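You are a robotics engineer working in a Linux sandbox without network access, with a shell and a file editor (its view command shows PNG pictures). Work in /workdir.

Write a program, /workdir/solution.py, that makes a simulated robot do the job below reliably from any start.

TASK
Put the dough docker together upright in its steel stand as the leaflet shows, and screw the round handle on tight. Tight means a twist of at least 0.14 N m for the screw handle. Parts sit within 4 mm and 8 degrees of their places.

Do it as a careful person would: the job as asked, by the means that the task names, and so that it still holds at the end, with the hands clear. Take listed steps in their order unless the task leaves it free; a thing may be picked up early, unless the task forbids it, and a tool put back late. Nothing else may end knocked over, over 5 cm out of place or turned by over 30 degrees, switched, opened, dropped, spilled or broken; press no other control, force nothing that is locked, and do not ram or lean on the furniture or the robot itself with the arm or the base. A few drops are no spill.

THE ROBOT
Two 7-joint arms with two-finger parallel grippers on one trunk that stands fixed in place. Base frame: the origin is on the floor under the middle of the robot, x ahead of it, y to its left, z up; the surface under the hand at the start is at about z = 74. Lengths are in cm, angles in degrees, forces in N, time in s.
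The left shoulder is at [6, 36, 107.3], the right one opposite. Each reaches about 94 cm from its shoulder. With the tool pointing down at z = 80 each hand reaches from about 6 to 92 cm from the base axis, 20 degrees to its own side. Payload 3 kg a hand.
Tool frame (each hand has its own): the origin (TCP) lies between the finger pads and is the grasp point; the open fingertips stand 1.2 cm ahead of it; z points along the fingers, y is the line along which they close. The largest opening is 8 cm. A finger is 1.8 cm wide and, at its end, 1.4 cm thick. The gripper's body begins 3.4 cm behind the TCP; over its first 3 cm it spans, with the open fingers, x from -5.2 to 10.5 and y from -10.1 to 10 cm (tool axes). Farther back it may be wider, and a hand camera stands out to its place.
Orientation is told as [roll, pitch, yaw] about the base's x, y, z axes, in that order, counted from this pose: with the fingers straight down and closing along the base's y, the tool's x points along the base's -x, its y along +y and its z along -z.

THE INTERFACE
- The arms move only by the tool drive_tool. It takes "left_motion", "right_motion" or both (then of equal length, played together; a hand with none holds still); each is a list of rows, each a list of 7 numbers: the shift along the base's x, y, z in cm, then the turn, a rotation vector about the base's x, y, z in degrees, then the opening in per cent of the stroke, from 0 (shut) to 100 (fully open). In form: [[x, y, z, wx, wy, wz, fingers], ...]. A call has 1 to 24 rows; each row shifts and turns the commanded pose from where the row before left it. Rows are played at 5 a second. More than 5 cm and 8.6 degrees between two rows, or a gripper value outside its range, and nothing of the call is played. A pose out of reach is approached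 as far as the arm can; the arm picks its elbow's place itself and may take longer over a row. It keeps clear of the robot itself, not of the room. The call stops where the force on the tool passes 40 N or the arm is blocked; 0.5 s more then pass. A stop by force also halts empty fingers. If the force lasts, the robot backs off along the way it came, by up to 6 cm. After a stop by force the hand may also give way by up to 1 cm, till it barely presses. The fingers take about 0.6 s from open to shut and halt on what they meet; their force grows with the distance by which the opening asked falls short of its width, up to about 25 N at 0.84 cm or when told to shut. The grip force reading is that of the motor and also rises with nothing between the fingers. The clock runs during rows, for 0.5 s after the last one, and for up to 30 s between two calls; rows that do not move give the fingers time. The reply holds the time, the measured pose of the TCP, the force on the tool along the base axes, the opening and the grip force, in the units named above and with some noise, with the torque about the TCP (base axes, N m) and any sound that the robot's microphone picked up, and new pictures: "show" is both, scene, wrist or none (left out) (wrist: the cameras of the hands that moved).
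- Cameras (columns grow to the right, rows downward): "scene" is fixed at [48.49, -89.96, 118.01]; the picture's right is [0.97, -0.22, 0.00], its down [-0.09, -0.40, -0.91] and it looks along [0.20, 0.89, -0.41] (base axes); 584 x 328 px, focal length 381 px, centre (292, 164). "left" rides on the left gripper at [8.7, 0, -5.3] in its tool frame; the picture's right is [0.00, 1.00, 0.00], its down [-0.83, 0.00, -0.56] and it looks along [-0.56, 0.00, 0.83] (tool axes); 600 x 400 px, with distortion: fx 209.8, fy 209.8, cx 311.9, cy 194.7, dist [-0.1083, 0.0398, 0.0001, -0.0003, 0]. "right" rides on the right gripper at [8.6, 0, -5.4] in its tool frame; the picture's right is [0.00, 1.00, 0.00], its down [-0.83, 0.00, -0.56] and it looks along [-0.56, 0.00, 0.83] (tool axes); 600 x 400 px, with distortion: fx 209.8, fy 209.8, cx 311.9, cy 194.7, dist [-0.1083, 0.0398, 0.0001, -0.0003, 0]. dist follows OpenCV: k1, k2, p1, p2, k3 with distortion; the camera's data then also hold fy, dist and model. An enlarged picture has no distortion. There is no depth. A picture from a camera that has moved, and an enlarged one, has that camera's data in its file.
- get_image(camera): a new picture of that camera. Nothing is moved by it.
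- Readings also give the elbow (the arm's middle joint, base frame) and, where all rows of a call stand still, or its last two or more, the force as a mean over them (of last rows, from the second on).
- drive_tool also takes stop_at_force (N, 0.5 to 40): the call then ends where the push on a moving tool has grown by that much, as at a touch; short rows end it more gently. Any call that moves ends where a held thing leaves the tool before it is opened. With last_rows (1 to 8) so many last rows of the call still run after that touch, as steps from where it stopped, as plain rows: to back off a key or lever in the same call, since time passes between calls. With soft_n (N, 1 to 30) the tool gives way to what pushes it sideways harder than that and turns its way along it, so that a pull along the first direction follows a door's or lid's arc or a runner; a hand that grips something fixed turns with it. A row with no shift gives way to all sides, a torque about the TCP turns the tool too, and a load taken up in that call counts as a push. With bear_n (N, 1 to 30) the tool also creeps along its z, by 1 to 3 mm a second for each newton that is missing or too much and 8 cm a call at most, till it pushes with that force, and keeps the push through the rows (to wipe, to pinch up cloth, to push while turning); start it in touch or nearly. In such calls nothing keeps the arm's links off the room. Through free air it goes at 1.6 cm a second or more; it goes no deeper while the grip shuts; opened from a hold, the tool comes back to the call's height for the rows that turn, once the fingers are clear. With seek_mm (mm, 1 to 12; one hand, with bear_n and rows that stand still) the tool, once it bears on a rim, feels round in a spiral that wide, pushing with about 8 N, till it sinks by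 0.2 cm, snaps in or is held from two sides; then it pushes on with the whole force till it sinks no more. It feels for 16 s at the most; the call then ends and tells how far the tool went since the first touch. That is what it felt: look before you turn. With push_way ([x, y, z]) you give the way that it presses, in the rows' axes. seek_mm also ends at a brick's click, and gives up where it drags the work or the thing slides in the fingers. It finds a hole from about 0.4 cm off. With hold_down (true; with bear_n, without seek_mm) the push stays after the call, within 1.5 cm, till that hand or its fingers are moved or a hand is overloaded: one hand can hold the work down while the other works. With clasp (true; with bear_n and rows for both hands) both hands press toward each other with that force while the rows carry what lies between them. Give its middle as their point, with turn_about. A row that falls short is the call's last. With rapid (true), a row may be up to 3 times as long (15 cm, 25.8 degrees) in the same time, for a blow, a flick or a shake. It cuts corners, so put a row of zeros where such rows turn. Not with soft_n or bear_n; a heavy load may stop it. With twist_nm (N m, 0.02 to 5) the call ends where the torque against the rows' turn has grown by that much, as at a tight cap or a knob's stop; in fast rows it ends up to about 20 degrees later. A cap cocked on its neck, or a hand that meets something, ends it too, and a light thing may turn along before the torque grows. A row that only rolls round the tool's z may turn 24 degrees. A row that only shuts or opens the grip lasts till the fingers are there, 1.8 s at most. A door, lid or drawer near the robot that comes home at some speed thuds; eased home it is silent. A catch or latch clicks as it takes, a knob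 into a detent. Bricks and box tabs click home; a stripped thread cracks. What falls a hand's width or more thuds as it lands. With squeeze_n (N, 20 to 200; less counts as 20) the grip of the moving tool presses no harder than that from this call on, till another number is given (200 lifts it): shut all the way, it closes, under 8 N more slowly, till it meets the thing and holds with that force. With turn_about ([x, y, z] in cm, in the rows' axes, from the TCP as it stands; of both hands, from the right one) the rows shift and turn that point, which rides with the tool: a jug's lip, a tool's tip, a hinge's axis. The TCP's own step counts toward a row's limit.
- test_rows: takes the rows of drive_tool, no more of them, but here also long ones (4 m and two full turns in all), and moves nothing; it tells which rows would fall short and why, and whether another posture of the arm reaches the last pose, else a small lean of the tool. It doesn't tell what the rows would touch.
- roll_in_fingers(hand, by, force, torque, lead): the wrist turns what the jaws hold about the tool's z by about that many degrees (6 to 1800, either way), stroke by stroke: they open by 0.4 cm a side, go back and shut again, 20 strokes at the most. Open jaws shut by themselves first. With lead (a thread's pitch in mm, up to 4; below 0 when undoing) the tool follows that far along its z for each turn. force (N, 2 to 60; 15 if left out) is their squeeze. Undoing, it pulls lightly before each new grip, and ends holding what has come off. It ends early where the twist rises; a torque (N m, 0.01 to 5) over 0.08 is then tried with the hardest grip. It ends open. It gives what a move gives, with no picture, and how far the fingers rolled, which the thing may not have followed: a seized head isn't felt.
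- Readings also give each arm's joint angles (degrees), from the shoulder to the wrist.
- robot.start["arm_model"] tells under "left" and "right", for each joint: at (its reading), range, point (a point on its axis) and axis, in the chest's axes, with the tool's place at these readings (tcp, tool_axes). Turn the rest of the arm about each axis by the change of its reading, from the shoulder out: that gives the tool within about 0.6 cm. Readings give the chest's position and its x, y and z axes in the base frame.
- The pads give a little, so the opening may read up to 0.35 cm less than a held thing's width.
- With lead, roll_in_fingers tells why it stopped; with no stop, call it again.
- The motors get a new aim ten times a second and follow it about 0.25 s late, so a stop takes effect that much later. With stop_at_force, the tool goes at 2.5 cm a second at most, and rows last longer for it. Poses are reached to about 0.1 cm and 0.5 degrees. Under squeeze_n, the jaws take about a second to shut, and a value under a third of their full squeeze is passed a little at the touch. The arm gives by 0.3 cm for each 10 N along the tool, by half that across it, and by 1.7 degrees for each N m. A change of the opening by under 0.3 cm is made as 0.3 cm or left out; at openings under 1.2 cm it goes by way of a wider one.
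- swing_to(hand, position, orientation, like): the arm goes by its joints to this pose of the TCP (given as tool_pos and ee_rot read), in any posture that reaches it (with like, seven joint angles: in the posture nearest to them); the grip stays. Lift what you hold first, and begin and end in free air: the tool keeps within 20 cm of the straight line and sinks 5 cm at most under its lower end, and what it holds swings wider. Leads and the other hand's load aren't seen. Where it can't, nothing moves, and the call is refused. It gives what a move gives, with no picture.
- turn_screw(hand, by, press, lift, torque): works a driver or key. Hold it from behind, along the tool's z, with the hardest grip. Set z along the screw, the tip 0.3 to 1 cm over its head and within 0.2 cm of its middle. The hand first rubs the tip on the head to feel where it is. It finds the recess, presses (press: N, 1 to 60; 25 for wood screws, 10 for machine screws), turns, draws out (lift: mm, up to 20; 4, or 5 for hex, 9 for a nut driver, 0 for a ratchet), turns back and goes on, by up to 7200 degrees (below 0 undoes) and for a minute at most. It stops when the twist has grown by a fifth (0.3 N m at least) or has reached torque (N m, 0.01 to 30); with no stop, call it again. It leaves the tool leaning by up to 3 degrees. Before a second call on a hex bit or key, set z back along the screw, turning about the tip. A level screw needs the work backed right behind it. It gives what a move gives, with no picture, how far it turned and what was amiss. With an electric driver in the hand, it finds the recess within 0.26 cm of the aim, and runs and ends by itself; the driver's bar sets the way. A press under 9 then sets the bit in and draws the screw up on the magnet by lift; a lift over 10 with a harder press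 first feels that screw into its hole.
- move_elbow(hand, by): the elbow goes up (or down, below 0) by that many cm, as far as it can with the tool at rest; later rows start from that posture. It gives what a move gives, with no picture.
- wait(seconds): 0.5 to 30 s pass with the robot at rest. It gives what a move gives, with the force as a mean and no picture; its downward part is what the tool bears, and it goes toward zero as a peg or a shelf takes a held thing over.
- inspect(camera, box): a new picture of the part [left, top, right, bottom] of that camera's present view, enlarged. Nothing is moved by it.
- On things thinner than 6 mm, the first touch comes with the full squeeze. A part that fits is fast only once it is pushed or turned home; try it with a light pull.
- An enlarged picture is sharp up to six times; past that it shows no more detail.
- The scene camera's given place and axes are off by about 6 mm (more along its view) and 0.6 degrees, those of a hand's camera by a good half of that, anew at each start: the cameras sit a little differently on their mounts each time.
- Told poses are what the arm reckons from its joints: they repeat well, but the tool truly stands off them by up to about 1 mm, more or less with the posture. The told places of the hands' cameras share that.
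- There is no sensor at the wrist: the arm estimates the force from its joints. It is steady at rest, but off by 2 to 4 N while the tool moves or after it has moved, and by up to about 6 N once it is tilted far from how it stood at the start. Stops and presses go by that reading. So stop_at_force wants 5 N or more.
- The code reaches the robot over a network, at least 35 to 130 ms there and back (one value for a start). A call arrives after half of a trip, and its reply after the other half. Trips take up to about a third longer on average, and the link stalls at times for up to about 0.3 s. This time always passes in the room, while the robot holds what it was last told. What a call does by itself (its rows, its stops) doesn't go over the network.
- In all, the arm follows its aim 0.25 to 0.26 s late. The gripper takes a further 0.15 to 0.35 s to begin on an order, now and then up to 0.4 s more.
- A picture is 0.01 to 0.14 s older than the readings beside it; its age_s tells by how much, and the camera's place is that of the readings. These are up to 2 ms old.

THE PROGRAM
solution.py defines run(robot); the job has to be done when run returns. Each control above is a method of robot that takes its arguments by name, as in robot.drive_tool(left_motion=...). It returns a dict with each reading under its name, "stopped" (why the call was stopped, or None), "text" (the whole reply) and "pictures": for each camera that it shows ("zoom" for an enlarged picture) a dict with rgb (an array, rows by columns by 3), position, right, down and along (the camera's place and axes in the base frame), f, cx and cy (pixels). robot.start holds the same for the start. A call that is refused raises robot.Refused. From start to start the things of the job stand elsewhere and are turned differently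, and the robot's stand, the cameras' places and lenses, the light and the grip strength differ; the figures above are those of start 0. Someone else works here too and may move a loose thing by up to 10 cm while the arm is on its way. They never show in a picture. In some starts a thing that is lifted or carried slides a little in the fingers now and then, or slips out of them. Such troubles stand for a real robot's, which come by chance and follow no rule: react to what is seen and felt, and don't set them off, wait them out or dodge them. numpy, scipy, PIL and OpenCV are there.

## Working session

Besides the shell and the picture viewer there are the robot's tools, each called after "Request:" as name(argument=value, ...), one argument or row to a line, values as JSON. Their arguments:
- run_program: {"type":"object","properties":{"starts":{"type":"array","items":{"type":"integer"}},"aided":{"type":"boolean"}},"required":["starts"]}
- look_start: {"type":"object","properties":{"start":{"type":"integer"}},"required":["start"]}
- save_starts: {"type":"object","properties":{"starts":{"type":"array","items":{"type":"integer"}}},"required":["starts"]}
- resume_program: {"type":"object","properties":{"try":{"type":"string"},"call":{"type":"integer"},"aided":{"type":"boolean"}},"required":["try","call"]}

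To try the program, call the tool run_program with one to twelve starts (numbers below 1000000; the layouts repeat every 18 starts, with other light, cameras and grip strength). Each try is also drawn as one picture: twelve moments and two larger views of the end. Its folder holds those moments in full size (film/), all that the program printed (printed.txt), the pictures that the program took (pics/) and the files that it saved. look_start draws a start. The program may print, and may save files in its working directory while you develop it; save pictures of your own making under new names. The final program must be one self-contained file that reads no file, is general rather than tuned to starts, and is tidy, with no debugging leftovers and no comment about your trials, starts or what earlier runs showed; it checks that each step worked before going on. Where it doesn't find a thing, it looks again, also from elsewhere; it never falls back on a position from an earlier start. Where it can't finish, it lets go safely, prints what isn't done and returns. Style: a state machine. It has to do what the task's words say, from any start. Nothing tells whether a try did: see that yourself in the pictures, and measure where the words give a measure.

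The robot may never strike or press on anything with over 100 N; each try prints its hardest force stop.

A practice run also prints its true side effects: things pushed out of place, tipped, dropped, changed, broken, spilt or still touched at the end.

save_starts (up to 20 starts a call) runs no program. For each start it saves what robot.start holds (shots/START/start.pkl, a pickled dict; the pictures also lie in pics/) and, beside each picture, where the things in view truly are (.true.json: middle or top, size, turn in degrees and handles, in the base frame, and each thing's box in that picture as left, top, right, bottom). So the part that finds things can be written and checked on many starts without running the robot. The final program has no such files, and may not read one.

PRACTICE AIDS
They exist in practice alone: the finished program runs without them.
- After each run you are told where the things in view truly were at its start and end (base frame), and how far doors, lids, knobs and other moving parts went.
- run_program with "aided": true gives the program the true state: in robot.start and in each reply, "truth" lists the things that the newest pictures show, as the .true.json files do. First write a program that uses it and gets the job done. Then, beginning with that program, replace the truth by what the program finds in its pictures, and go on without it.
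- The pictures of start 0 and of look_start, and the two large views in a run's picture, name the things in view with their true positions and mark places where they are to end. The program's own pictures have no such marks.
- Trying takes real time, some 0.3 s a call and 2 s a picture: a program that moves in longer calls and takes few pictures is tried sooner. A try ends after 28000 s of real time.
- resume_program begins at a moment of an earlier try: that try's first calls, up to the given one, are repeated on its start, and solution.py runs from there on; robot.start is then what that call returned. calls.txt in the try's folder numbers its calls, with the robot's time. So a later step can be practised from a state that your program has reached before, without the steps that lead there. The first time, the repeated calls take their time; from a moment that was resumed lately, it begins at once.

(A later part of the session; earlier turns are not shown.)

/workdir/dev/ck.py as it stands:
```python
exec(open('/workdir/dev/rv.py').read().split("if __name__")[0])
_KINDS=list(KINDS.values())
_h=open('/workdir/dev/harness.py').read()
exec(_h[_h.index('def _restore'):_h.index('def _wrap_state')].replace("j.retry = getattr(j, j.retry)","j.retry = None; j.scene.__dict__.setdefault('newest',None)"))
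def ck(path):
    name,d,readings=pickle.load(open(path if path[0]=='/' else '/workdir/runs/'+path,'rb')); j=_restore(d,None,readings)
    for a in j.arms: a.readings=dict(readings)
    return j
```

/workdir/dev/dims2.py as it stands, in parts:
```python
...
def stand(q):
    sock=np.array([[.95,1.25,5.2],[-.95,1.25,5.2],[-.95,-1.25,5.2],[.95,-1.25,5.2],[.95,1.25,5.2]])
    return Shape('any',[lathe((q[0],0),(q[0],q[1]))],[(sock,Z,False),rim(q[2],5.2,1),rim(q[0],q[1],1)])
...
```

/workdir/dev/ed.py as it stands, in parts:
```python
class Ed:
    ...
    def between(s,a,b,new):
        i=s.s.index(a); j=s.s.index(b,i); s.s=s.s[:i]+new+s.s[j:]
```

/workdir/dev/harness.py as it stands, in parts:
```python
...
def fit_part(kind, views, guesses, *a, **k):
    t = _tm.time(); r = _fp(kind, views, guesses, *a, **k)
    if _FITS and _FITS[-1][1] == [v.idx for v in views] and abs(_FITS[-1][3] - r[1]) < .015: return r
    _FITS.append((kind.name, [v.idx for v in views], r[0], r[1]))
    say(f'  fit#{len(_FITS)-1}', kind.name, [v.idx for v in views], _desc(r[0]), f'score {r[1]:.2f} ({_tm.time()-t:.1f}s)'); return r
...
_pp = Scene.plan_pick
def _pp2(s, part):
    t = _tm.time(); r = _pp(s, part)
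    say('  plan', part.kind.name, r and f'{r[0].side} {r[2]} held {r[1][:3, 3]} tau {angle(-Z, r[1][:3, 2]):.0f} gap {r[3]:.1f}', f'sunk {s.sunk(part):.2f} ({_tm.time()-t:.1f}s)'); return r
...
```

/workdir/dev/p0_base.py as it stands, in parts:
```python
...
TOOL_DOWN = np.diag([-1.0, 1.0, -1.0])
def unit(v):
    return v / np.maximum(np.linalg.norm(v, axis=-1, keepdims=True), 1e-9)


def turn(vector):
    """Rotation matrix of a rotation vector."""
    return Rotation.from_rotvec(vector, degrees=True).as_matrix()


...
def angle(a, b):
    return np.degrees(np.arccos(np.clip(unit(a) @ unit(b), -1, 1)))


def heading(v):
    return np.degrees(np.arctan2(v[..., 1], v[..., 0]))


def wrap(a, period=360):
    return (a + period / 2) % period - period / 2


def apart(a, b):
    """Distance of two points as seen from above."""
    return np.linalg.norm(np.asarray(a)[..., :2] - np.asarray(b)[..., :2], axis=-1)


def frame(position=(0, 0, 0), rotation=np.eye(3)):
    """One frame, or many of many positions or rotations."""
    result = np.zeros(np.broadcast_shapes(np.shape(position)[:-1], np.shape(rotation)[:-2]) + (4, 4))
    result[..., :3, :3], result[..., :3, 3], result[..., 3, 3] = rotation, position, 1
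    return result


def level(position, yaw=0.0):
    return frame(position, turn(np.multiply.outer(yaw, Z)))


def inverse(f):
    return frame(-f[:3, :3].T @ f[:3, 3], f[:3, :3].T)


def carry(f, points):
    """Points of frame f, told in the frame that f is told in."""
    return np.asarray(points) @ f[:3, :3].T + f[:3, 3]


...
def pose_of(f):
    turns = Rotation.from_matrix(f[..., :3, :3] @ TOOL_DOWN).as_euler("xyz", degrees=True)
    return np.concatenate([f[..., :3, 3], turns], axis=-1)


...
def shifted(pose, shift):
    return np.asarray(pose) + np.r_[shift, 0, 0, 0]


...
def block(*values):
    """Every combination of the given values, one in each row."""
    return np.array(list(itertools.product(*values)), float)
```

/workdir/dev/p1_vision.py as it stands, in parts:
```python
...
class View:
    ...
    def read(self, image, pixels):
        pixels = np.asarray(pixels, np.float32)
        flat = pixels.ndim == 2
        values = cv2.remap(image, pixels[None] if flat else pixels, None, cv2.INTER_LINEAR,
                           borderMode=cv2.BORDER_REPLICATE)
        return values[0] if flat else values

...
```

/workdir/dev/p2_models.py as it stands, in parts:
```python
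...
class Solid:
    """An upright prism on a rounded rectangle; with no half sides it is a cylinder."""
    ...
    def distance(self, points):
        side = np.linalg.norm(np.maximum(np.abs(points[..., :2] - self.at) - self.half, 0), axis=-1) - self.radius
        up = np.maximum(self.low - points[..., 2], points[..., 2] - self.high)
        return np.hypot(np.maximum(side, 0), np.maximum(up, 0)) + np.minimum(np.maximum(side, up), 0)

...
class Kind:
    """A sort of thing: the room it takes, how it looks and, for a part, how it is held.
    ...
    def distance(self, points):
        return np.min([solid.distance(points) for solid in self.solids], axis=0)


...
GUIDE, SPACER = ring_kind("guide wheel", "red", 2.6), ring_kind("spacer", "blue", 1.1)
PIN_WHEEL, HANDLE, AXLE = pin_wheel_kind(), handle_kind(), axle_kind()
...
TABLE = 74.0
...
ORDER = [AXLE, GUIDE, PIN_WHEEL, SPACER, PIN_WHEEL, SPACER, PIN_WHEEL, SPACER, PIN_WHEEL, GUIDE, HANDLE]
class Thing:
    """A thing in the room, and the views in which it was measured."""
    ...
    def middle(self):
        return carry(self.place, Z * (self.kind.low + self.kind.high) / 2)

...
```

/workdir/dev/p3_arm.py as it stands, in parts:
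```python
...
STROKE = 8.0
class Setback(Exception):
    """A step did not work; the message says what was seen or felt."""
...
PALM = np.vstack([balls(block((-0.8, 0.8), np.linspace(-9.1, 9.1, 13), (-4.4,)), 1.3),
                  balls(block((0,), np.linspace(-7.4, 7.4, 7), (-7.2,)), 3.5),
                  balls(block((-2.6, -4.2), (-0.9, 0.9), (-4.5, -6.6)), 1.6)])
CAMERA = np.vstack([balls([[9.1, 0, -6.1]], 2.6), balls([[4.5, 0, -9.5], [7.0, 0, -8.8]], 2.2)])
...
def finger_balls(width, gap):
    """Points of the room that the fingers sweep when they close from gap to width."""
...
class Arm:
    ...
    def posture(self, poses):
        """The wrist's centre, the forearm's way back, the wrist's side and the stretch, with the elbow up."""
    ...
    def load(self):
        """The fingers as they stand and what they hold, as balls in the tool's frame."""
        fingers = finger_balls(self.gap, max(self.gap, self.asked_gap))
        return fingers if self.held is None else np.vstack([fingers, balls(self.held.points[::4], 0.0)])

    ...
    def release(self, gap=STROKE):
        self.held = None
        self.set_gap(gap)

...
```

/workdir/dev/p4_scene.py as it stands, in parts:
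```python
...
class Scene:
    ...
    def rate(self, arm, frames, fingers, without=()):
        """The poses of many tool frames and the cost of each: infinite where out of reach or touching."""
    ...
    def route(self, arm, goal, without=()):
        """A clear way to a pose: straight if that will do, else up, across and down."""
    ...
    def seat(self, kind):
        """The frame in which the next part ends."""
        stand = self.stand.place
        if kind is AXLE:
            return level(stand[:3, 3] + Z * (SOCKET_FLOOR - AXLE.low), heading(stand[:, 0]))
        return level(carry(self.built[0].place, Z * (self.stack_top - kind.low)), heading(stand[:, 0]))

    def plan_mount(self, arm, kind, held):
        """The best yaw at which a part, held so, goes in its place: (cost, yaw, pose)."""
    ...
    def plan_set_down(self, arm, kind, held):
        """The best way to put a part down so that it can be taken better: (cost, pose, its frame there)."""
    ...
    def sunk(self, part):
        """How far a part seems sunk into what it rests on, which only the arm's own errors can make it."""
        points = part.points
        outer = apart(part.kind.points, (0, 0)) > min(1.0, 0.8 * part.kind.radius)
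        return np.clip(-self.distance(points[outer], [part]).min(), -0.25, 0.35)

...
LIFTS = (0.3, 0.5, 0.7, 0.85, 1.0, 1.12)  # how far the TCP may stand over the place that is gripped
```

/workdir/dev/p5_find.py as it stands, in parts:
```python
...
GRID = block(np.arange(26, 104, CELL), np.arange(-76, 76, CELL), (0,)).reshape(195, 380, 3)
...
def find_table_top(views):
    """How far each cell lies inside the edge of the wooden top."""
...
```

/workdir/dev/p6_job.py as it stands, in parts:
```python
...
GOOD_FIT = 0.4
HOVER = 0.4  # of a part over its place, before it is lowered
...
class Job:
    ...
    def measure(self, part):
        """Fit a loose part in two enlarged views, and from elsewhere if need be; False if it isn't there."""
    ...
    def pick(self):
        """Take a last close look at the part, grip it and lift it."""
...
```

```bash
cd /workdir
cp -r dev dev_bak_1100 2>/dev/null; cat dev/ed.py; python3 - <<'E'
exec(open('/workdir/dev/ed.py').read())
with Ed('p2_models.py') as e:
    e('''return Kind("pin wheel", [boss, Solid(2.75, -0.3, 0.3)], shape, width=5.4, azimuths=range(15, 360, 30), period=30)''',
      '''solids = [boss, Solid(2.2, -0.38, 0.38), Solid(2.75, -0.15, 0.15)]
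    return Kind("pin wheel", solids, shape, width=5.4, azimuths=np.arange(15.0, 360, 30), period=30)''')
    e('''grips=(0.0,), azimuths=range(0, 360, 15), period=15):''','''grips=(0.0,), azimuths=np.arange(0, 360, 7.5), period=15):''')
    e('''width=2.4, grips=(1.9, 0.0))''','''width=2.4, grips=(1.9, 0.0, -1.5, -2.5))''')
with Ed('p4_scene.py') as e:
    e.between('''    def rate(self''','''    def route(self''','''    def rate(self, arm, frames, fingers, without=(), shave=0.0):
        """The poses of many tool frames and the cost of each: infinite where out of reach or touching.

        shave is how much of the margin round the hand and the arm may be given up.
        """
        options = pose_of(frames) + np.multiply.outer([-360, 0, 360], [0, 0, 0, 0, 0, 1])[:, None]
        strain = np.maximum(*[arm.strain(shifted(options, Z * up).reshape(-1, 6)) for up in (0, 5)]).reshape(3, -1)
        poses, cost = options[strain.argmin(0), np.arange(len(frames))], strain.min(0)
        reached = np.flatnonzero(np.isfinite(cost))
        for lot in np.split(reached, range(1000, len(reached), 1000)) if len(reached) else ():
            body = arm.body(poses[lot], fingers)
            body[:, len(fingers):, 3] -= shave
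            room = self.room(body, without)
            clear = room > 0.14
            aside = self.room(body[clear] + [0, 0, 0.5, 0], without)
            cost[lot[~clear]] = np.inf
            cost[lot[clear]] += 14 * np.clip(0.62 - aside, 0, None) + 12 * np.clip(0.3 - room[clear], 0, None)
        return poses, cost

''')
    e('''        if angle(-Z, held[:3, 2]) > (6 if kind is HANDLE else 48):''','''        if kind is not ORDER[len(self.built)] or angle(-Z, held[:3, 2]) > (6 if kind is HANDLE else 48):''')
    e.between('''    def sunk(self''','''    # ---- where to look from''','''    def sunk(self, part):
        """How far a part seems sunk into what it rests on, which only errors of measurement can make it."""
        points = part.points
        floor = np.full(len(points), TABLE)
        for base in (self.stand, *self.boards):
            plate = base.kind.solids[0]
            over = plate.distance(carry(inverse(base.place), points) * [1, 1, 0] + Z * plate.high / 2) < -0.35
            floor[over] = TABLE + plate.high
        return np.clip((floor - points[:, 2]).max(), -0.3, 0.4)

    def grasps(self, arm, part, cramped, without=()):
        """All ways to take a part, cheapest first: (cost, the part's frame in the tool's, pose, gap).

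        For a cramped part the search is finer, the jaws open less and it may lie off the pads' middle.
        """
        kind, place = part.kind, frame(Z * self.sunk(part)) @ part.place
        azimuths = kind.azimuths if cramped or kind is PIN_WHEEL else kind.azimuths[::2]
        azimuth, tilt = block(azimuths, range(-140, 141, 5 if cramped else 10)).T
        if kind in (GUIDE, SPACER, HANDLE) and place[2, 2] < 0.99:
            azimuth += heading(place[2, :3])
        axes = place[:3, :3] @ turn(np.outer(azimuth, Z)) @ turn(np.outer(tilt, Y)) @ TOOL_DOWN
        lean, roll = np.degrees(np.arccos(np.clip(-axes[:, 2, 2], -1, 1))), np.degrees(np.arcsin(np.abs(axes[:, 2, 1])))
        slides = (0, -0.45, 0.45) if cramped and kind is not PIN_WHEEL else (0,)
        way, grip, lift, slide = block(np.flatnonzero((lean < 58) & (roll < 24)), kind.grips, LIFTS, slides).T
        axes, lean, roll = (values[way.astype(int)] for values in (axes, lean, roll))
        offset = lift[:, None] * unit(Z - axes[:, 2, 1:2] * axes[..., 1]) + slide[:, None] * axes[..., 0]
        tools = frame(carry(place, np.outer(grip, Z)) + offset, axes)
        keep = np.flatnonzero(np.abs((offset * axes[..., 0]).sum(1)) < 0.57)
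        effort = 0.04 * lean + 0.12 * roll + 3 * lift + 3 * np.abs(slide)
        found = []
        for play, penalty in ((0.25, 6),) if cramped else ((0.9, 0), (0.4, 2.5)):
            gap = kind.width + 2 * play
            poses, cost = self.rate(arm, tools[keep], finger_balls(kind.width, gap), [part, *without], 0.35 * cramped)
            for i in np.flatnonzero(np.isfinite(cost)):
                held = inverse(tools[keep[i]]) @ place
                found.append((cost[i] + penalty + effort[keep[i]], held, poses[i], gap))
        return sorted(found, key=lambda grasp: grasp[0])

    def plan_pick(self, part, without=()):
        """The best arm and grasp for a part, with a view to what comes after: (arm, held, pose, gap)."""
        best, least, effort, kind = None, np.inf, np.inf, part.kind
        palm = np.vstack([PALM, CAMERA])
        for cramped, arm in itertools.product((False, True), self.arms):
            onward = {}
            for cost, held, pose, gap in [] if cramped and effort < 12 else self.grasps(arm, part, cramped, without):
                if cost >= least:
                    break
                key = (*np.round(held[:3, 0 if kind is AXLE else 2:3].ravel(), 2), *np.round(held[:3, 3] / 1.5))
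                if key not in onward:
                    onward[key] = self.plan_mount(arm, kind, held)[0]
                    if np.isinf(onward[key]) and cost + 30 < least:
                        onward[key] = self.plan_set_down(arm, kind, held)[0]
                if cost + onward[key] < least and np.all(Thing(kind, held).distance(palm[:, :3]) > palm[:, 3]):
                    best, least, effort = (arm, held, pose, gap), cost + onward[key], cost
        return best

''')
E
cat > dev/t9.py <<'E'
exec(open('/workdir/dev/ck.py').read())
import glob
LAY={}
for d in sorted(glob.glob('/workdir/runs/01[34]_*')):
    if os.path.exists(d+'/ck_9999.pkl'): LAY[int(d.split('start')[1])%18]=d
def full(s,n=10):
    s.built=[]
    for k in ORDER[:n]: s.built.append(Thing(k,s.seat(k)))
def desc(s,p,without=()):
    t=time.time(); r=s.plan_pick(p,without); t=time.time()-t
    if not r: return 'NONE'
    a,held,pose,gap=r; fb=finger_balls(p.kind.width,gap); body=a.body(pose[None],fb); wo=[p,*without]
    rf,rr=s.room(body[:,:len(fb)],wo)[0],min(s.room(body[:,len(fb):]+[0,0,h,0],wo)[0] for h in (0,2,4,6,9))
    return f'{a.side[0]}{angle(-Z,held[:3,2]):.0f}'+('' if np.isfinite(s.plan_mount(a,p.kind,held)[0]) else '*')+('c' if gap<p.kind.width+.6 else 'n' if gap<p.kind.width+1 else '')+(f'[{rf:.2f},{rr:.2f}]' if rf<.2 or rr<.3 else '')+(f'({t:.0f}s)' if t>3 else '')
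if __name__=='__main__':
  for L in ([int(a) for a in sys.argv[1:]] or sorted(LAY)):
    j=ck(LAY[L]+'/ck_9999.pkl'); s=j.scene; out=[]; t=time.time()
    for kind in ORDER:
        p=min([p for p in s.loose if p.kind is kind],key=lambda p:apart(p.middle,s.stand.middle))
        d=desc(s,p); out.append(kind.name[:3]+':'+d+(str(p.middle[:2].round()) if d=='NONE' else ''))
        if d=='NONE':
            for o in sorted([o for o in s.loose if o is not p and apart(o.middle,p.middle)<20],key=lambda o:apart(o.middle,p.middle)):
                d=desc(s,p,[o])
                if d!='NONE':
                    out.append(f'<move {o.kind.name}:{desc(s,o)} then {d}>'); o.place=level((50,-40,77.5)); break
        s.loose.remove(p); s.built.append(Thing(kind,s.seat(kind)))
    print(L,' '.join(out),f'{time.time()-t:.0f}s',flush=True)
E
(python3 dev/t9.py 0 1 2 3 4 5 6 7 8 > /tmp/a.txt 2>&1 & python3 dev/t9.py 9 10 11 12 13 14 15 16 17 > /tmp/b.txt 2>&1; wait; cat /tmp/a.txt /tmp/b.txt)
```

```text
class Ed:
    def __init__(s,p): s.p='/workdir/dev/'+p; s.s=open(s.p).read()
    def __enter__(s): return s
    def __exit__(s,t,*a):
        if t is None: open(s.p,'w').write(s.s)
    def __call__(s,a,b):
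        assert s.s.count(a)==1,(s.s.count(a),a)
        s.s=s.s.replace(a,b)
    def between(s,a,b,new):
        i=s.s.index(a); j=s.s.index(b,i); s.s=s.s[:i]+new+s.s[j:]
0 axl:r0 gui:r30 pin:l10 spa:r0 pin:l10 spa:r0 pin:l10 spa:r0 pin:l20 gui:r10 han:l70*n[0.16,1.73] 8s
1 axl:r0 gui:r10 pin:l0 spa:r80*[0.42,0.27] pin:r0 spa:r0 pin:l0 spa:r25c[0.17,2.81] pin:l10 gui:r10 han:r90* 9s
2 axl:r0 gui:r0 pin:l10 spa:r0 pin:l0 spa:r60* pin:l0 spa:r0 pin:l0 gui:r40 han:r85*c(4s) 11s
3 axl:r0 gui:r10 pin:r0 spa:r0 pin:l30[0.14,4.07] spa:r10 pin:l10 spa:r10[0.16,1.78] pin:l10 gui:r0 han:r70*n(4s) 9s
4 axl:r0 gui:r0 pin:r0 spa:r0 pin:l0 spa:r10 pin:l0 spa:r0 pin:l10 gui:r20 han:r80* 8s
5 axl:r0 gui:r40 pin:r0 spa:r10 pin:l0 spa:r0 pin:l0 spa:r0 pin:r0 gui:r10 han:r70* 9s
6 axl:r0 gui:r10 pin:l0 spa:r0n(4s) pin:l0 spa:r0 pin:l0 spa:r5c(3s) pin:l0 gui:r0 han:r80* 14s
7 axl:r0 gui:r0 pin:l30 spa:r0 pin:r0 spa:r0 pin:l0 spa:r40 pin:l0 gui:r30 han:r80* 10s
8 axl:r0 gui:r10 pin:r0 spa:r0 pin:l0 spa:r10 pin:l10 spa:r0 pin:l0 gui:r40 han:r60*(3s) 10s
9 axl:r0 gui:r10 pin:l30 spa:r10[0.22,0.20] pin:r0 spa:r0 pin:l0 spa:r0 pin:l20 gui:r0 han:r70* 9s
10 axl:r0 gui:r10 pin:r0 spa:r10 pin:l0 spa:r0 pin:l0 spa:r45c[0.16,2.94] pin:l0 gui:r20 han:r70*(3s) 10s
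11 axl:r0 gui:r0 pin:l10 spa:r0 pin:r0 spa:NONE[ 83. -21.] pin:l0 spa:r0 pin:l30 gui:r40 han:r70*(4s) 13s
12 axl:r20 gui:r30 pin:l0 spa:l20c[0.19,0.01] pin:l0 spa:NONE[85. -9.] pin:l0 spa:r20 pin:l0 gui:r40 han:r70*n(4s) 13s
13 axl:r0 gui:l0 pin:r0 spa:r0 pin:l0 spa:r10 pin:l0 spa:r60* pin:l10 gui:r10 han:r80*n 8s
14 axl:r0 gui:r0 pin:l0 spa:r0 pin:r0 spa:r0 pin:l20 spa:r0 pin:l0 gui:r10 han:r90* 9s
15 axl:r0 gui:l20 pin:r0 spa:r0 pin:l40[0.29,0.21] spa:r0 pin:l0 spa:r80* pin:l10 gui:r10 han:r110*c[0.60,-0.01](10s) 16s
16 axl:r0 gui:r40 pin:r0 spa:r80*[0.38,0.25] pin:l0 spa:r0 pin:l0 spa:r20n[0.15,2.03] pin:l20 gui:r40 han:r75*c[0.88,0.02](6s) 12s
17 axl:r0 gui:l0 pin:l0 spa:r0 pin:l30 spa:r0 pin:l10 spa:r5c pin:l0 gui:r10 han:r70* 8s
```

```bash
cd /workdir && cat > dev/t10.py <<'E'
exec(open('/workdir/dev/t9.py').read().split('\nif __name__')[0])
CASES=[(11,'spa',83,-21),(12,'spa',85,-9)]
def ballname(b,nf):
    b-=nf
    return 'finger' if b<0 else 'palm' if b<33 else 'box' if b<41 else 'cam' if b<44 else 'flange' if b<46 else 'knob' if b<48 else 'wrist'
def setup(L,x,y):
    j=ck(LAY[L]+'/ck_9999.pkl'); s=j.scene; part=min(s.loose,key=lambda p:apart(p.middle,(x,y)))
    s.loose=[part]; full(s,5); return j,s,part
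if __name__=='__main__':
  for L,_,x,y in CASES:
    j,s,part=setup(L,x,y); kind,place=part.kind, frame(Z*s.sunk(part))@part.place
    b=s.boards[0].place
    print('L',L,kind.name,place[:3,3],'axis',place[:3,2],'sunk',round(s.sunk(part),2),'in board',carry(inverse(b),place[:3,3]),'leaflet',s.leaflet.place[:3,3],heading(s.leaflet.place[:,1])-90)
    for arm in s.arms:
        azimuth, tilt, grip, lift,slide = block(np.arange(0,360,7.5), range(-140, 141, 5), kind.grips, (.7,.85,1,1.12,1.3,1.5),(0,-.5,.5)).T
        if place[2,2]<.99: azimuth += heading(place[2, :3])
        axes = place[:3, :3] @ turn(np.outer(azimuth, Z)) @ turn(np.outer(tilt, Y)) @ TOOL_DOWN
        upward = unit(Z - axes[:, 2, 1:2] * axes[..., 1]); off=lift[:, None] * upward+slide[:,None]*axes[...,0]
        tools = frame(carry(place, np.outer(grip, Z)) + off, axes)
        lean, roll = np.degrees(np.arccos(np.clip(-axes[:, 2, 2], -1, 1))), np.degrees(np.arcsin(np.abs(axes[:, 2, 1])))
        on_pad = (np.abs((off * axes[..., 0]).sum(1)) < 0.67) & (-(off*axes[...,2]).sum(1)<1.15)
        keep = np.flatnonzero(on_pad & (lean < 58) & (roll < 34))
        options = pose_of(tools[keep]) + np.multiply.outer([-360, 0, 360], [0, 0, 0, 0, 0, 1])[:, None]
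        strain = np.maximum(*[arm.strain(shifted(options, Z * up).reshape(-1, 6)) for up in (0, 5)]).reshape(3, -1)
        ok=np.isfinite(strain.min(0)); poses=options[strain.argmin(0),np.arange(len(keep))][ok]
        if not ok.any(): continue
        fb=finger_balls(kind.width,kind.width+.5); body=arm.body(poses,fb); body[:,len(fb):,3]-=.35
        D={'table':body[...,2]-TABLE-body[...,3]}
        for k,t in enumerate(s.fixtures+s.loose):
            if t is not part: D[f'{k}{t.kind.name}']=t.distance(body[...,:3])-body[...,3]
        names=list(D); A=np.array([D[n] for n in names]); room=A.min((0,2))
        for i in np.argsort(-room)[:8]:
            k=keep[ok][i]; R=A[:,i].min(1); o=np.argsort(R)[:3]
            print('  ',arm.side,poses[i].round(1),f'slide {slide[k]} lift {lift[k]} room {room[i]:.2f}',[(names[a],ballname(A[a,i].argmin(),len(fb)),round(R[a],2)) for a in o], 'stretch',arm.posture(poses[i:i+1])[3].round(1))
E
python3 dev/t10.py 2>&1 | sed 's/np.float64//g' | cut -c1-250; python3 -c "
import json
for L in (11,):
    d=json.load(open(f'shots/{L}/pics/000_scene.true.json'))
    for t in d['things']: print(json.dumps(t)[:130])
" | grep -v 'pin wheel"'
```

```text
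L 11 spacer [ 83.472 -20.673  74.536] axis [-0.031 -0.012  0.999] sunk 0.36 in board [14.774  6.774  0.545] leaflet [84.989 -0.534 74.005] -2.1584318432035303
   right [ 83.1 -20.9  75.6  -0.3 -11.9  31.2] slide 0.5 lift 1.12 room -0.05 [('1leaflet', 'finger', (-0.05)), ('table', 'finger', (0.18)), ('2axle board', 'cam', (0.24))] stretch [67.1]
   right [ 83.  -20.6  75.6   1.1 -11.5 -14.1] slide 0.5 lift 1.12 room -0.07 [('1leaflet', 'finger', (-0.07)), ('2axle board', 'cam', (0.01)), ('table', 'finger', (0.15))] stretch [67.3]
   right [ 83.1 -21.   75.6  -0.6  -6.8  38.7] slide 0.5 lift 1.12 room -0.09 [('1leaflet', 'finger', (-0.09)), ('table', 'finger', (0.27)), ('2axle board', 'finger', (0.46))] stretch [68.6]
   right [ 83.1 -20.9  75.5  -0.3 -16.9  31.2] slide 0.5 lift 1.12 room -0.09 [('1leaflet', 'finger', (-0.09)), ('2axle board', 'cam', (-0.01)), ('table', 'finger', (0.09))] stretch [66.]
   right [ 83.5 -20.7  75.7  -0.3 -11.9  31.2] slide 0.0 lift 1.12 room -0.10 [('1leaflet', 'finger', (-0.1)), ('2axle board', 'cam', (0.1)), ('table', 'finger', (0.28))] stretch [67.6]
   right [ 83.4 -20.7  75.7  -1.5 -16.3  69. ] slide 0.0 lift 1.12 room -0.10 [('1leaflet', 'finger', (-0.1)), ('table', 'finger', (0.19)), ('2axle board', 'palm', (0.33))] stretch [68.2]
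   right [ 83.5 -20.7  75.5  -0.3 -11.9  31.2] slide 0.0 lift 1.0 room -0.10 [('1leaflet', 'finger', (-0.1)), ('2axle board', 'cam', (0.03)), ('table', 'finger', (0.16))] stretch [67.6]
   right [ 83.5 -20.7  75.7   1.7 -31.2 -29.7] slide 0.0 lift 1.12 room -0.10 [('1leaflet', 'finger', (-0.1)), ('table', 'cam', (-0.09)), ('2axle board', 'palm', (-0.05))] stretch [65.7]
L 12 spacer [85.311 -8.985 75.112] axis [ 0.997 -0.077  0.024] sunk 0.38 in board [13.122  2.753  1.122] leaflet [90.549 11.712 73.999] -0.5073817729480368
   right [ 85.3  -9.1  76.2   7.8 -16.3  -6.5] slide 0.0 lift 1.12 room 0.42 [('2axle board', 'finger', (0.42)), ('table', 'finger', (0.47)), ('1leaflet', 'finger', (4.05))] stretch [70.4]
   right [ 85.3  -9.1  76.2   8.  -21.2  -7.2] slide 0.0 lift 1.12 room 0.39 [('2axle board', 'cam', (0.39)), ('table', 'finger', (0.43)), ('1leaflet', 'finger', (4.03))] stretch [69.4]
   right [ 85.3  -9.1  76.1   7.8 -16.3  -6.5] slide 0.0 lift 1.0 room 0.35 [('table', 'finger', (0.35)), ('2axle board', 'finger', (0.4)), ('1leaflet', 'finger', (4.0))] stretch [70.4]
   right [ 85.3  -9.   76.2   0.  -21.4  -4.4] slide 0.0 lift 1.12 room 0.32 [('2axle board', 'cam', (0.32)), ('table', 'finger', (0.79)), ('1leaflet', 'finger', (3.87))] stretch [70.2]
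   right [ 85.3  -9.1  76.1   8.  -21.2  -7.2] slide 0.0 lift 1.0 room 0.31 [('table', 'finger', (0.31)), ('2axle board', 'cam', (0.37)), ('1leaflet', 'finger', (3.98))] stretch [69.4]
   right [ 85.3  -9.   76.1   0.  -21.4  -4.4] slide 0.0 lift 1.0 room 0.30 [('2axle board', 'cam', (0.3)), ('table', 'finger', (0.67)), ('1leaflet', 'finger', (3.83))] stretch [70.2]
   right [ 85.3  -9.   76.    0.  -21.4  -4.4] slide 0.0 lift 0.85 room 0.29 [('2axle board', 'cam', (0.29)), ('table', 'finger', (0.52)), ('1leaflet', 'finger', (3.78))] stretch [70.2]
   right [ 85.3  -9.   75.8   0.  -21.4  -4.4] slide 0.0 lift 0.7 room 0.28 [('2axle board', 'cam', (0.28)), ('table', 'finger', (0.37)), ('1leaflet', 'finger', (3.74))] stretch [70.3]
{"name": "docker axle", "centre": [75.5, -22.0, 85.0], "size": [2.6, 2.6, 19.6], "yaw": -90.0, "tilt": 0, "foot_top_z": [75.2, 94.
{"name": "guide wheel", "centre": [78.2, -34.7, 75.7], "size": [5.2, 5.2, 1.0], "yaw": -43.0, "tilt": 0, "foot_top_z": [75.2, 76.2
{"name": "spacer", "centre": [83.3, -20.9, 74.5], "size": [2.2, 2.2, 1.0], "yaw": -115.0, "tilt": 180, "foot_top_z": [74.0, 75.0],
{"name": "spacer", "centre": [75.2, -27.1, 75.7], "size": [2.2, 2.2, 1.0], "yaw": 13.0, "tilt": 0, "foot_top_z": [75.2, 76.2], "bo
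{"name": "spacer", "centre": [70.6, -18.1, 75.7], "size": [2.2, 2.2, 1.0], "yaw": 16.0, "tilt": 0, "foot_top_z": [75.2, 76.2], "bo
{"name": "guide wheel", "centre": [56.6, -34.8, 75.6], "size": [5.2, 5.2, 1.0], "yaw": 17.0, "tilt": 27, "foot_top_z": [73.7, 77.4
{"name": "screw handle", "centre": [70.1, -46.3, 75.2], "size": [2.5, 2.5, 7.0], "yaw": -87.0, "tilt": 90, "foot_top_z": [73.5, 77
{"name": "axle board", "centre": [68.5, -27.5, 76.1], "size": [20.0, 23.0, 4.2], "yaw": -90.0, "tilt": 0, "foot_top_z": [74.0, 78.
{"name": "pin wheel board", "centre": [69.4, 20.9, 75.0], "size": [20.0, 21.0, 2.0], "yaw": -85.0, "tilt": 0, "foot_top_z": [74.0,
{"name": "docker stand", "centre": [69.5, -3.5, 76.6], "size": [14.0, 14.0, 5.2], "yaw": -90.0, "tilt": 0, "foot_top_z": [74.0, 79
```

```bash
cd /workdir && grep -n "fit#.*spacer" runs/014_start29/log.txt runs/014_start30/log.txt | cut -c1-200; grep fixtures runs/014_start29/log.txt runs/014_start30/log.txt | cut -c1-250
```

```text
runs/014_start29/log.txt:11:[46 t47]   fit#3 spacer [43, 45] [ 70.64 -17.94  75.66] axis [-0.01  0.01  1.  ] tilt 0.7 yaw 4.8 score 0.93 (0.2s)
runs/014_start29/log.txt:12:[50 t51]   fit#4 spacer [47, 49] [ 75.21 -26.92  75.73] axis [-0.01 -0.    1.  ] tilt 0.8 yaw 1.2 score 0.94 (0.2s)
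runs/014_start29/log.txt:13:[54 t56]   fit#5 spacer [51, 53] [ 83.45 -20.85  73.87] axis [-0.05 -0.01  1.  ] tilt 2.8 yaw 2.3 score 0.50 (0.2s)
runs/014_start29/log.txt:14:[54 t56]   fit#6 spacer [51, 53] [ 83.47 -20.67  74.17] axis [-0.03 -0.01  1.  ] tilt 1.9 yaw 1.1 score 0.87 (0.2s)
runs/014_start30/log.txt:11:[46 t46]   fit#3 spacer [43, 45] [ 73.65 -22.53  75.63] axis [-0.02 -0.01  1.  ] tilt 1.1 yaw 6.2 score 0.91 (0.2s)
runs/014_start30/log.txt:12:[50 t50]   fit#4 spacer [47, 49] [85.31 -8.99 74.74] axis [ 1.   -0.08  0.02] tilt 88.6 yaw 62.1 score 0.85 (0.2s)
runs/014_start30/log.txt:13:[55 t58]   fit#5 spacer [52, 54] [78.97  1.16 74.38] axis [-0.49  0.66  0.57] tilt 55.3 yaw 130.5 score 0.49 (0.4s)
runs/014_start30/log.txt:14:[55 t58]   fit#6 spacer [52, 54] [79.05  1.11 74.23] axis [-0.01  0.01  1.  ] tilt 1.0 yaw 9.9 score 0.90 (0.3s)
runs/014_start29/log.txt:[30 t27]   fixtures stand [69.64 -3.39] 0.6 0.71; leaflet [84.99 -0.53] -2.2 0.91; axle board [ 68.69 -27.43] -0.1 0.67; pin wheel board [69.67 20.85] 4.8 0.77
runs/014_start30/log.txt:[30 t27]   fixtures stand [74.48 11.42] -0.3 0.74; leaflet [90.55 11.71] -0.5 0.89; axle board [ 72.47 -12.86] 4.9 0.69; pin wheel board [72.81 34.99] -1.2 0.63
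```

```bash
cd /workdir && python3 - <<'E'
exec(open('/workdir/dev/ed.py').read())
with Ed('p4_scene.py') as e:
    e.between('''    def sunk(self''','''    def grasps(self''','''    def settle(self, part, views, search=0.0):
        """Fit a part at the height of what it rests on, which is known better than views tell: (frame, score)."""
        points = part.points
        floor = np.full(len(points), TABLE)
        for base in (self.stand, *self.boards):
            plate = base.kind.solids[0]
            over = plate.distance(carry(inverse(base.place), points) * [1, 1, 0] + Z * plate.high / 2) < -0.35
            floor[over] = TABLE + plate.high
        sunk = (floor - points[:, 2]).max()
        rested = frame(Z * sunk * (-0.45 < sunk < 0.6)) @ part.place
        turns = (1, 1, 0.5) if part.kind is AXLE else (3, 3, 3)
        return fit_part(part.kind, views, [rested], (0.3, 0.3, 0.015, *turns), search)

''')
    e('''kind, place = part.kind, frame(Z * self.sunk(part)) @ part.place''','''kind, place = part.kind, part.place''')
with Ed('p6_job.py') as e:
    e('''                part.place, part.views = place, views
''','''                part.place, part.views = place, views
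                part.place = self.scene.settle(part, views)[0]
''')
    e.between('''        rested = frame(Z * self.scene.sunk''','''        if score < GOOD_FIT or np.linalg''','''        place, score = self.scene.settle(part, part.views + [near], search=0.4)
''')
with Ed('harness.py') as e:
    e('''def _pp2(s, part):
    t = _tm.time(); r = _pp(s, part)''','''def _pp2(s, part, *a):
    t = _tm.time(); r = _pp(s, part, *a)''')
    e('''f'sunk {s.sunk(part):.2f} ({_tm.time()-t:.1f}s)')''','''f'without {[o.kind.name for w in a for o in w]} ({_tm.time()-t:.1f}s)')''')
E
cat > dev/t11.py <<'E'
exec(open('/workdir/dev/t9.py').read().split('\nif __name__')[0])
import json
for L in ([int(a) for a in sys.argv[1:]] or sorted(LAY)):
    j=ck(LAY[L]+'/ck_9999.pkl'); s=j.scene; T=json.load(open(f'/workdir/shots/{L}/pics/000_scene.true.json'))['things']; out=[]
    for p in s.loose:
        nm={'axle':'docker axle','handle':'screw handle'}.get(p.kind.name,p.kind.name)
        t=min((t for t in T if t['name']==nm),key=lambda t:apart(t['centre'],p.middle))
        e0=p.middle-t['centre']
        if np.linalg.norm(e0)>2: continue
        pl,sc=s.settle(p,p.views); p.place=pl; e=p.middle-t['centre']
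        out.append(f"{p.kind.name[:3]} {np.hypot(*e0[:2]):.2f}/{e0[2]:+.2f}>{np.hypot(*e[:2]):.2f}/{e[2]:+.2f} {sc:.1f}")
    print(L,' | '.join(out))
E
python3 dev/t11.py 1 5 6 10 11 12 15
```

```text
1 axl 0.10/+0.01>0.10/+0.01 0.7 | gui 0.16/-0.05>0.19/+0.01 0.9 | gui 0.16/+0.00>0.17/+0.02 0.9 | spa 0.16/-0.03>0.16/-0.03 0.8 | spa 0.11/+0.06>0.11/+0.07 0.8 | spa 0.30/-0.24>0.25/+0.01 0.9 | pin 0.10/+0.27>0.01/+0.04 0.7 | pin 0.16/+0.26>0.10/+0.04 0.7 | pin 0.13/+0.26>0.10/+0.04 0.7 | pin 0.11/+0.19>0.07/+0.03 0.8 | han 0.10/+0.01>0.11/+0.03 0.8
5 axl 0.02/-0.04>0.02/-0.02 0.7 | gui 0.05/-0.04>0.07/+0.00 0.9 | gui 0.04/-0.08>0.04/-0.04 0.9 | spa 0.01/-0.10>0.01/+0.00 0.9 | spa 0.01/-0.05>0.02/+0.01 0.9 | spa 0.09/-0.20>0.08/-0.01 0.9 | pin 0.33/+0.19>0.26/+0.03 0.7 | pin 0.16/+0.20>0.17/+0.04 0.7 | pin 0.11/+0.17>0.13/+0.03 0.8 | pin 0.09/+0.22>0.14/+0.04 0.7 | han 0.07/-0.15>0.06/+0.01 0.6
6 axl 0.04/+0.01>0.04/+0.00 0.7 | gui 0.02/-0.04>0.02/-0.00 0.9 | gui 0.04/-0.05>0.05/-0.01 0.9 | spa 0.08/+0.01>0.08/+0.02 1.0 | spa 0.07/-0.29>0.01/+0.01 0.8 | spa 0.01/-0.08>0.03/+0.01 0.8 | pin 0.15/+0.21>0.10/+0.03 0.7 | pin 0.07/+0.19>0.05/+0.03 0.8 | pin 0.12/+0.23>0.10/+0.03 0.8 | pin 0.11/+0.12>0.09/+0.02 0.8 | han 0.13/-0.13>0.12/-0.00 0.6
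10 axl 0.11/+0.03>0.11/+0.02 0.7 | gui 0.20/-0.01>0.21/+0.02 0.9 | gui 0.12/+0.01>0.13/+0.02 1.0 | spa 0.18/-0.05>0.18/+0.01 0.9 | spa 0.14/+0.05>0.12/+0.02 1.0 | spa 0.21/-0.08>0.20/+0.05 0.8 | pin 0.07/+0.25>0.03/+0.04 0.7 | pin 0.14/+0.23>0.11/+0.04 0.7 | pin 0.17/+0.19>0.11/+0.03 0.7 | pin 0.05/+0.16>0.07/+0.00 0.8 | han 0.23/+0.06>0.21/+0.03 0.7
11 axl 0.14/-0.03>0.14/-0.01 0.7 | gui 0.19/-0.05>0.22/+0.00 0.9 | gui 0.21/-0.09>0.23/+0.00 0.9 | spa 0.17/-0.04>0.17/+0.01 0.9 | spa 0.18/+0.03>0.18/+0.02 0.9 | spa 0.28/-0.33>0.21/+0.02 0.8 | pin 0.12/+0.16>0.08/+0.03 0.7 | pin 0.11/+0.10>0.09/+0.02 0.8 | pin 0.07/+0.09>0.07/-0.06 0.7 | pin 0.06/+0.12>0.09/-0.04 0.7 | han 0.16/-0.10>0.14/+0.02 0.6
12 axl 0.06/+0.03>0.06/+0.01 0.7 | gui 0.03/+0.04>0.03/+0.05 0.9 | gui 0.08/-0.02>0.09/+0.01 0.9 | spa 0.06/-0.07>0.04/+0.01 0.9 | spa 0.33/-0.26>0.15/+0.10 0.8 | spa 0.15/-0.27>0.08/+0.00 0.9 | pin 0.14/+0.13>0.15/+0.02 0.8 | pin 0.13/+0.16>0.13/+0.02 0.8 | pin 0.18/+0.17>0.19/+0.02 0.7 | pin 0.14/+0.12>0.16/+0.02 0.8 | han 0.04/+0.04>0.04/+0.04 0.7
15 axl 0.10/-0.08>0.11/-0.02 0.7 | gui 0.19/+0.05>0.18/+0.01 0.9 | gui 0.16/-0.01>0.17/+0.02 0.9 | spa 0.16/+0.06>0.16/+0.03 0.9 | spa 0.18/+0.01>0.18/+0.02 0.9 | spa 0.35/-0.42>0.25/+0.07 0.8 | pin 0.05/+0.17>0.06/+0.02 0.8 | pin 0.07/+0.16>0.07/+0.03 0.8 | pin 0.18/+0.09>0.16/+0.02 0.8 | pin 0.06/+0.08>0.07/-0.03 0.8 | han 0.08/+0.07>0.07/+0.05 0.7
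```

```bash
cd /workdir && python3 - <<'E'
s=open('dev/t9.py').read()
s=s.replace("s=j.scene; out=[]; t=time.time()","s=j.scene; out=[]; t=time.time()\n    for p in s.loose: p.place=s.settle(p,p.views)[0]; p.views=[]")
open('dev/t9.py','w').write(s)
s=open('dev/t10.py').read()
s=s.replace("place=part.kind, frame(Z*s.sunk(part))@part.place","place=part.kind, s.settle(part,part.views)[0]; part.place=place").replace("'sunk',round(s.sunk(part),2),","")
s=s.replace("    for arm in s.arms:","    print([[len(s.grasps(a,part,c)) for a in s.arms] for c in (False,True)],desc(s,part))\n    for arm in s.arms:").replace("[:8]:","[:4]:")
open('dev/t10.py','w').write(s)
E
python3 dev/t9.py 11 12 & python3 dev/t10.py 2>&1 | sed 's/np.float64//g' | cut -c1-250; wait
```

```text
L 11 spacer [ 83.358 -20.693  74.519] axis [-0.015 -0.009  1.   ] in board [14.66   6.754  0.528] leaflet [84.989 -0.534 74.005] -2.1584318432035303
[[0, 0], [0, 0]] NONE
   right [ 82.9 -20.6  75.5   0.7 -10.7 -13.5] slide 0.5 lift 1.12 room 0.04 [('1leaflet', 'finger', (0.04)), ('2axle board', 'cam', (0.07)), ('table', 'finger', (0.17))] stretch [67.4]
   right [ 82.9 -20.9  75.5  -0.  -11.   31.6] slide 0.5 lift 1.12 room 0.04 [('1leaflet', 'finger', (0.04)), ('table', 'finger', (0.19)), ('2axle board', 'cam', (0.39))] stretch [67.3]
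   right [ 82.9 -20.9  75.5  -0.  -16.   31.6] slide 0.5 lift 1.12 room -0.00 [('1leaflet', 'finger', (-0.0)), ('table', 'finger', (0.1)), ('2axle board', 'cam', (0.11))] stretch [66.1]
   right [ 82.9 -20.6  75.4   0.7 -10.7 -13.5] slide 0.5 lift 1.0 room -0.02 [('1leaflet', 'finger', (-0.02)), ('2axle board', 'cam', (-0.01)), ('table', 'finger', (0.05))] stretch [67.4]
L 12 spacer [85.153 -9.104 75.096] axis [ 0.996 -0.08   0.037] in board [12.954  2.649  1.106] leaflet [90.549 11.712 73.999] -0.5073817729480368
[[0, 0], [0, 15]] r100*c[0.15,0.02]
   right [ 85.2  -9.1  76.2   0.  -22.1  -4.6] slide 0.0 lift 1.12 room 0.49 [('2axle board', 'cam', (0.49)), ('table', 'finger', (0.77)), ('1leaflet', 'finger', (4.0))] stretch [69.9]
   right [ 85.2  -9.1  76.1   0.  -22.1  -4.6] slide 0.0 lift 1.0 room 0.40 [('2axle board', 'finger', (0.4)), ('table', 'finger', (0.65)), ('1leaflet', 'finger', (3.96))] stretch [69.9]
   right [ 85.2  -9.1  75.9   0.  -22.1  -4.6] slide 0.0 lift 0.85 room 0.31 [('2axle board', 'finger', (0.31)), ('table', 'finger', (0.5)), ('1leaflet', 'finger', (3.91))] stretch [69.9]
   right [ 85.1  -9.2  76.2   8.1 -21.9  -7.4] slide 0.0 lift 1.12 room 0.29 [('2axle board', 'finger', (0.29)), ('table', 'finger', (0.41)), ('1leaflet', 'finger', (4.16))] stretch [69.1]
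11 axl:r0 gui:r0 pin:l10 spa:r0 pin:r0 spa:NONE[ 83. -21.] pin:l0 spa:r0 pin:l30 gui:r40 han:r70* 12s
12 axl:r20 gui:r30 pin:l0 spa:l20c[0.17,0.09] pin:l0 spa:r100*c[0.15,0.02] pin:l0 spa:r20 pin:l0 gui:r40 han:r70*n(4s) 10s
```

```bash
cd /workdir && python3 - <<'E'
exec(open('/workdir/dev/ed.py').read())
with Ed('p2_models.py') as e:
    e('''Solid(0.1, -12, 0, half=(15.0, 20.9), at=(15.1, 0))''','''Solid(0.1, -12, -0.25, half=(15.0, 20.9), at=(15.1, 0))''')
with Ed('p4_scene.py') as e:
    e('''.get(kind, range(-50, 51, 10))''','''.get(kind, np.r_[-50:51:10, 130:231:10])''')
    e('''            cost += 0.1 * np.abs(slant)''','''            cost += 0.1 * np.abs(wrap(slant, 180))''')
    e('''        top = find_table_top(views) * (self.leaflet.distance(GRID + Z * TABLE) > 0)
        top *= np.min([apart(GRID, arm.shoulder) for arm in self.arms], axis=0) < 92''',
      '''        top = find_table_top(views) * (self.leaflet.distance(GRID + Z * TABLE) > 0)
        top *= np.min([apart(GRID, arm.shoulder) for arm in self.arms], axis=0) < 90''')
    e('''+ 0.05 * apart(spots, upright[-1])''','''+ 0.1 * apart(spots, upright[-1])''')
with Ed('p6_job.py') as e:
    e.between('''        for part in [part for part in self.scene.loose if part.kind is self.kind]:''','''    def pick(self)''','''        scene = self.scene
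        due = [part for part in scene.near(scene.stand, np.inf) if part.kind is self.kind]
        if any(self.prepare(part) for part in due):
            return self.pick
        for part in due:
            for other in scene.near(part, 20) if part in scene.loose else ():
                if scene.plan_pick(part, without=[other]) and self.prepare(other):
                    print(f"The {other.kind.name} is in the way of the {part.kind.name} and is put aside.")
                    return self.pick
        raise Setback(f"no {self.kind.name} is in sight and within reach")

''')
    e('''    def measure_in_hand(self''','''    def prepare(self, part):
        """Measure a part and its neighbours, and plan how to take it; False if it can't be taken."""
        if part not in self.scene.loose or not self.measure(part):
            return False
        for other in self.scene.near(part, 7):
            self.measure(other)
        self.part, self.grasp = part, self.scene.plan_pick(part)
        return self.grasp is not None

    def measure_in_hand(self''')
    e('''        arm, scene, kind = self.arm, self.scene, self.kind
        cost, yaw, planned''','''        arm, scene, kind = self.arm, self.scene, self.arm.held.kind
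        cost, yaw, planned''')
    e('''        depth = above + 0.2 if kind is AXLE else min(above - 0.15, 3.2 - kind.low)
''','''        headroom = (arm.held.place[2, 3] + PALM_BACK) / -arm.held.place[2, 2] - 0.45
        depth = above + 0.2 if kind is AXLE else min(above - 0.15, HOVER - kind.low + min(headroom, 4.0))
''')
    e('''            if arm.held is None and arm.gap < 6:
                arm.release(arm.gap + 1.5)''','''            if arm.held is None and arm.asked_gap < arm.gap + 0.3 < STROKE:
                arm.release(arm.gap + 1.0)''')
with Ed('p4_scene.py') as e:
    e('''    def distance(self, points, without=()):''','''    def near(self, thing, reach):
        """The other loose parts within reach of a thing, the nearest first."""
        others = [other for other in self.loose if other is not thing and apart(other.middle, thing.middle) < reach]
        return sorted(others, key=lambda other: apart(other.middle, thing.middle))

    def distance(self, points, without=()):''')
with Ed('p3_arm.py') as e:
    e('''STROKE = 8.0
''','''STROKE, PALM_BACK = 8.0, 3.4
''')
E
python3 dev/t9.py 11 12 1 & python3 dev/t9.py 2 15 16; wait; grep -n "mouth\|STATE lower\|thud" runs/012_start1/log.txt | head -20 | cut -c1-250
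```

```text
2 axl:r0 gui:r0 pin:l10 spa:r0 pin:l0 spa:r60* pin:l0 spa:r0 pin:l0 gui:r40 han:r85*c(4s) 13s
11 axl:r0 gui:r0 pin:l10 spa:r0 pin:r0 spa:NONE[ 83. -21.] pin:l0 spa:r0 pin:l30 gui:r40 han:r70*(3s) 14s
12 axl:r20 gui:r30 pin:l0 spa:l20c[0.17,0.09](3s) pin:l0 spa:r100*c[0.15,-0.09] pin:l0 spa:r20 pin:l0 gui:r40 han:r70*n(5s) 15s
15 axl:r0 gui:l10 pin:r0 spa:r0 pin:l40 spa:r0 pin:l0 spa:r60*(3s) pin:l20 gui:r10 han:r110*c[0.60,-0.00](9s) 18s
1 axl:r0 gui:r10 pin:l0 spa:r80*[0.42,0.28] pin:r0 spa:r0 pin:l0 spa:r25c[0.17,2.80] pin:l20 gui:r10 han:r90* 10s
16 axl:r0 gui:r40 pin:r0 spa:r90* pin:l0 spa:r0 pin:l0 spa:r45c[0.20,2.37] pin:l20 gui:r40 han:r80* 10s
15:[46 t45]   mouth#3 [42, 44] [64.73 -3.51 73.85] axis [0. 0. 1.] tilt 0.0 yaw -0.1 score 0.67
16:[51 t50] STATE lower 0
27:[78 t81]   mouth#9 [74, 76] [64.54 -3.56 94.57] axis [-0. -0.  1.] tilt 0.3 yaw -0.2 score 0.51
28:[83 t86] STATE lower 1
29:[85 t89]     drive_tool right {} pos [64.57, -3.48, 92.84] [-0.4, 10.0, 30.9] F [-0.8, -0.3, -0.1] T [0.35, -0.18, 0.02] gap 6.99 | None ['heard: thud']
71:[131 t145]   mouth#16 [127, 129] [64.5  -3.44 94.66] axis [-0.  0.  1.] tilt 0.1 yaw -0.1 score 0.59
77:[136 t150] STATE lower 2
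124:[176 t204]   mouth#24 [172, 174] [64.54 -3.53 94.58] axis [-0.  0.  1.] tilt 0.3 yaw -0.1 score 0.59
129:[180 t209] STATE lower 3
153:[201 t236]   mouth#29 [197, 199] [64.49 -3.46 94.64] axis [-0.  0.  1.] tilt 0.1 yaw -0.1 score 0.60
159:[206 t241] STATE lower 4
180:[223 t268]   mouth#33 [219, 221] [64.56 -3.55 94.52] axis [-0. -0.  1.] tilt 0.2 yaw -0.1 score 0.73
183:[225 t271] STATE lower 5
212:[251 t316]   mouth#38 [247, 249] [64.58 -3.54 94.57] axis [-0.01  0.01  1.  ] tilt 0.7 yaw -0.1 score 0.70
218:[256 t321] STATE lower 6
241:[275 t343]   mouth#44 [271, 273] [64.56 -3.54 94.62] axis [-0. -0.  1.] tilt 0.2 yaw -0.1 score 0.64
247:[280 t348] STATE lower 7
273:[303 t376]   mouth#49 [299, 301] [64.5  -3.38 94.77] axis [0.01 0.   1.  ] tilt 0.4 yaw -0.1 score 0.65
279:[308 t382] STATE lower 8
302:[328 t407]   mouth#54 [324, 326] [64.54 -3.53 94.69] axis [0.01 0.02 1.  ] tilt 1.4 yaw -0.1 score 0.43
```

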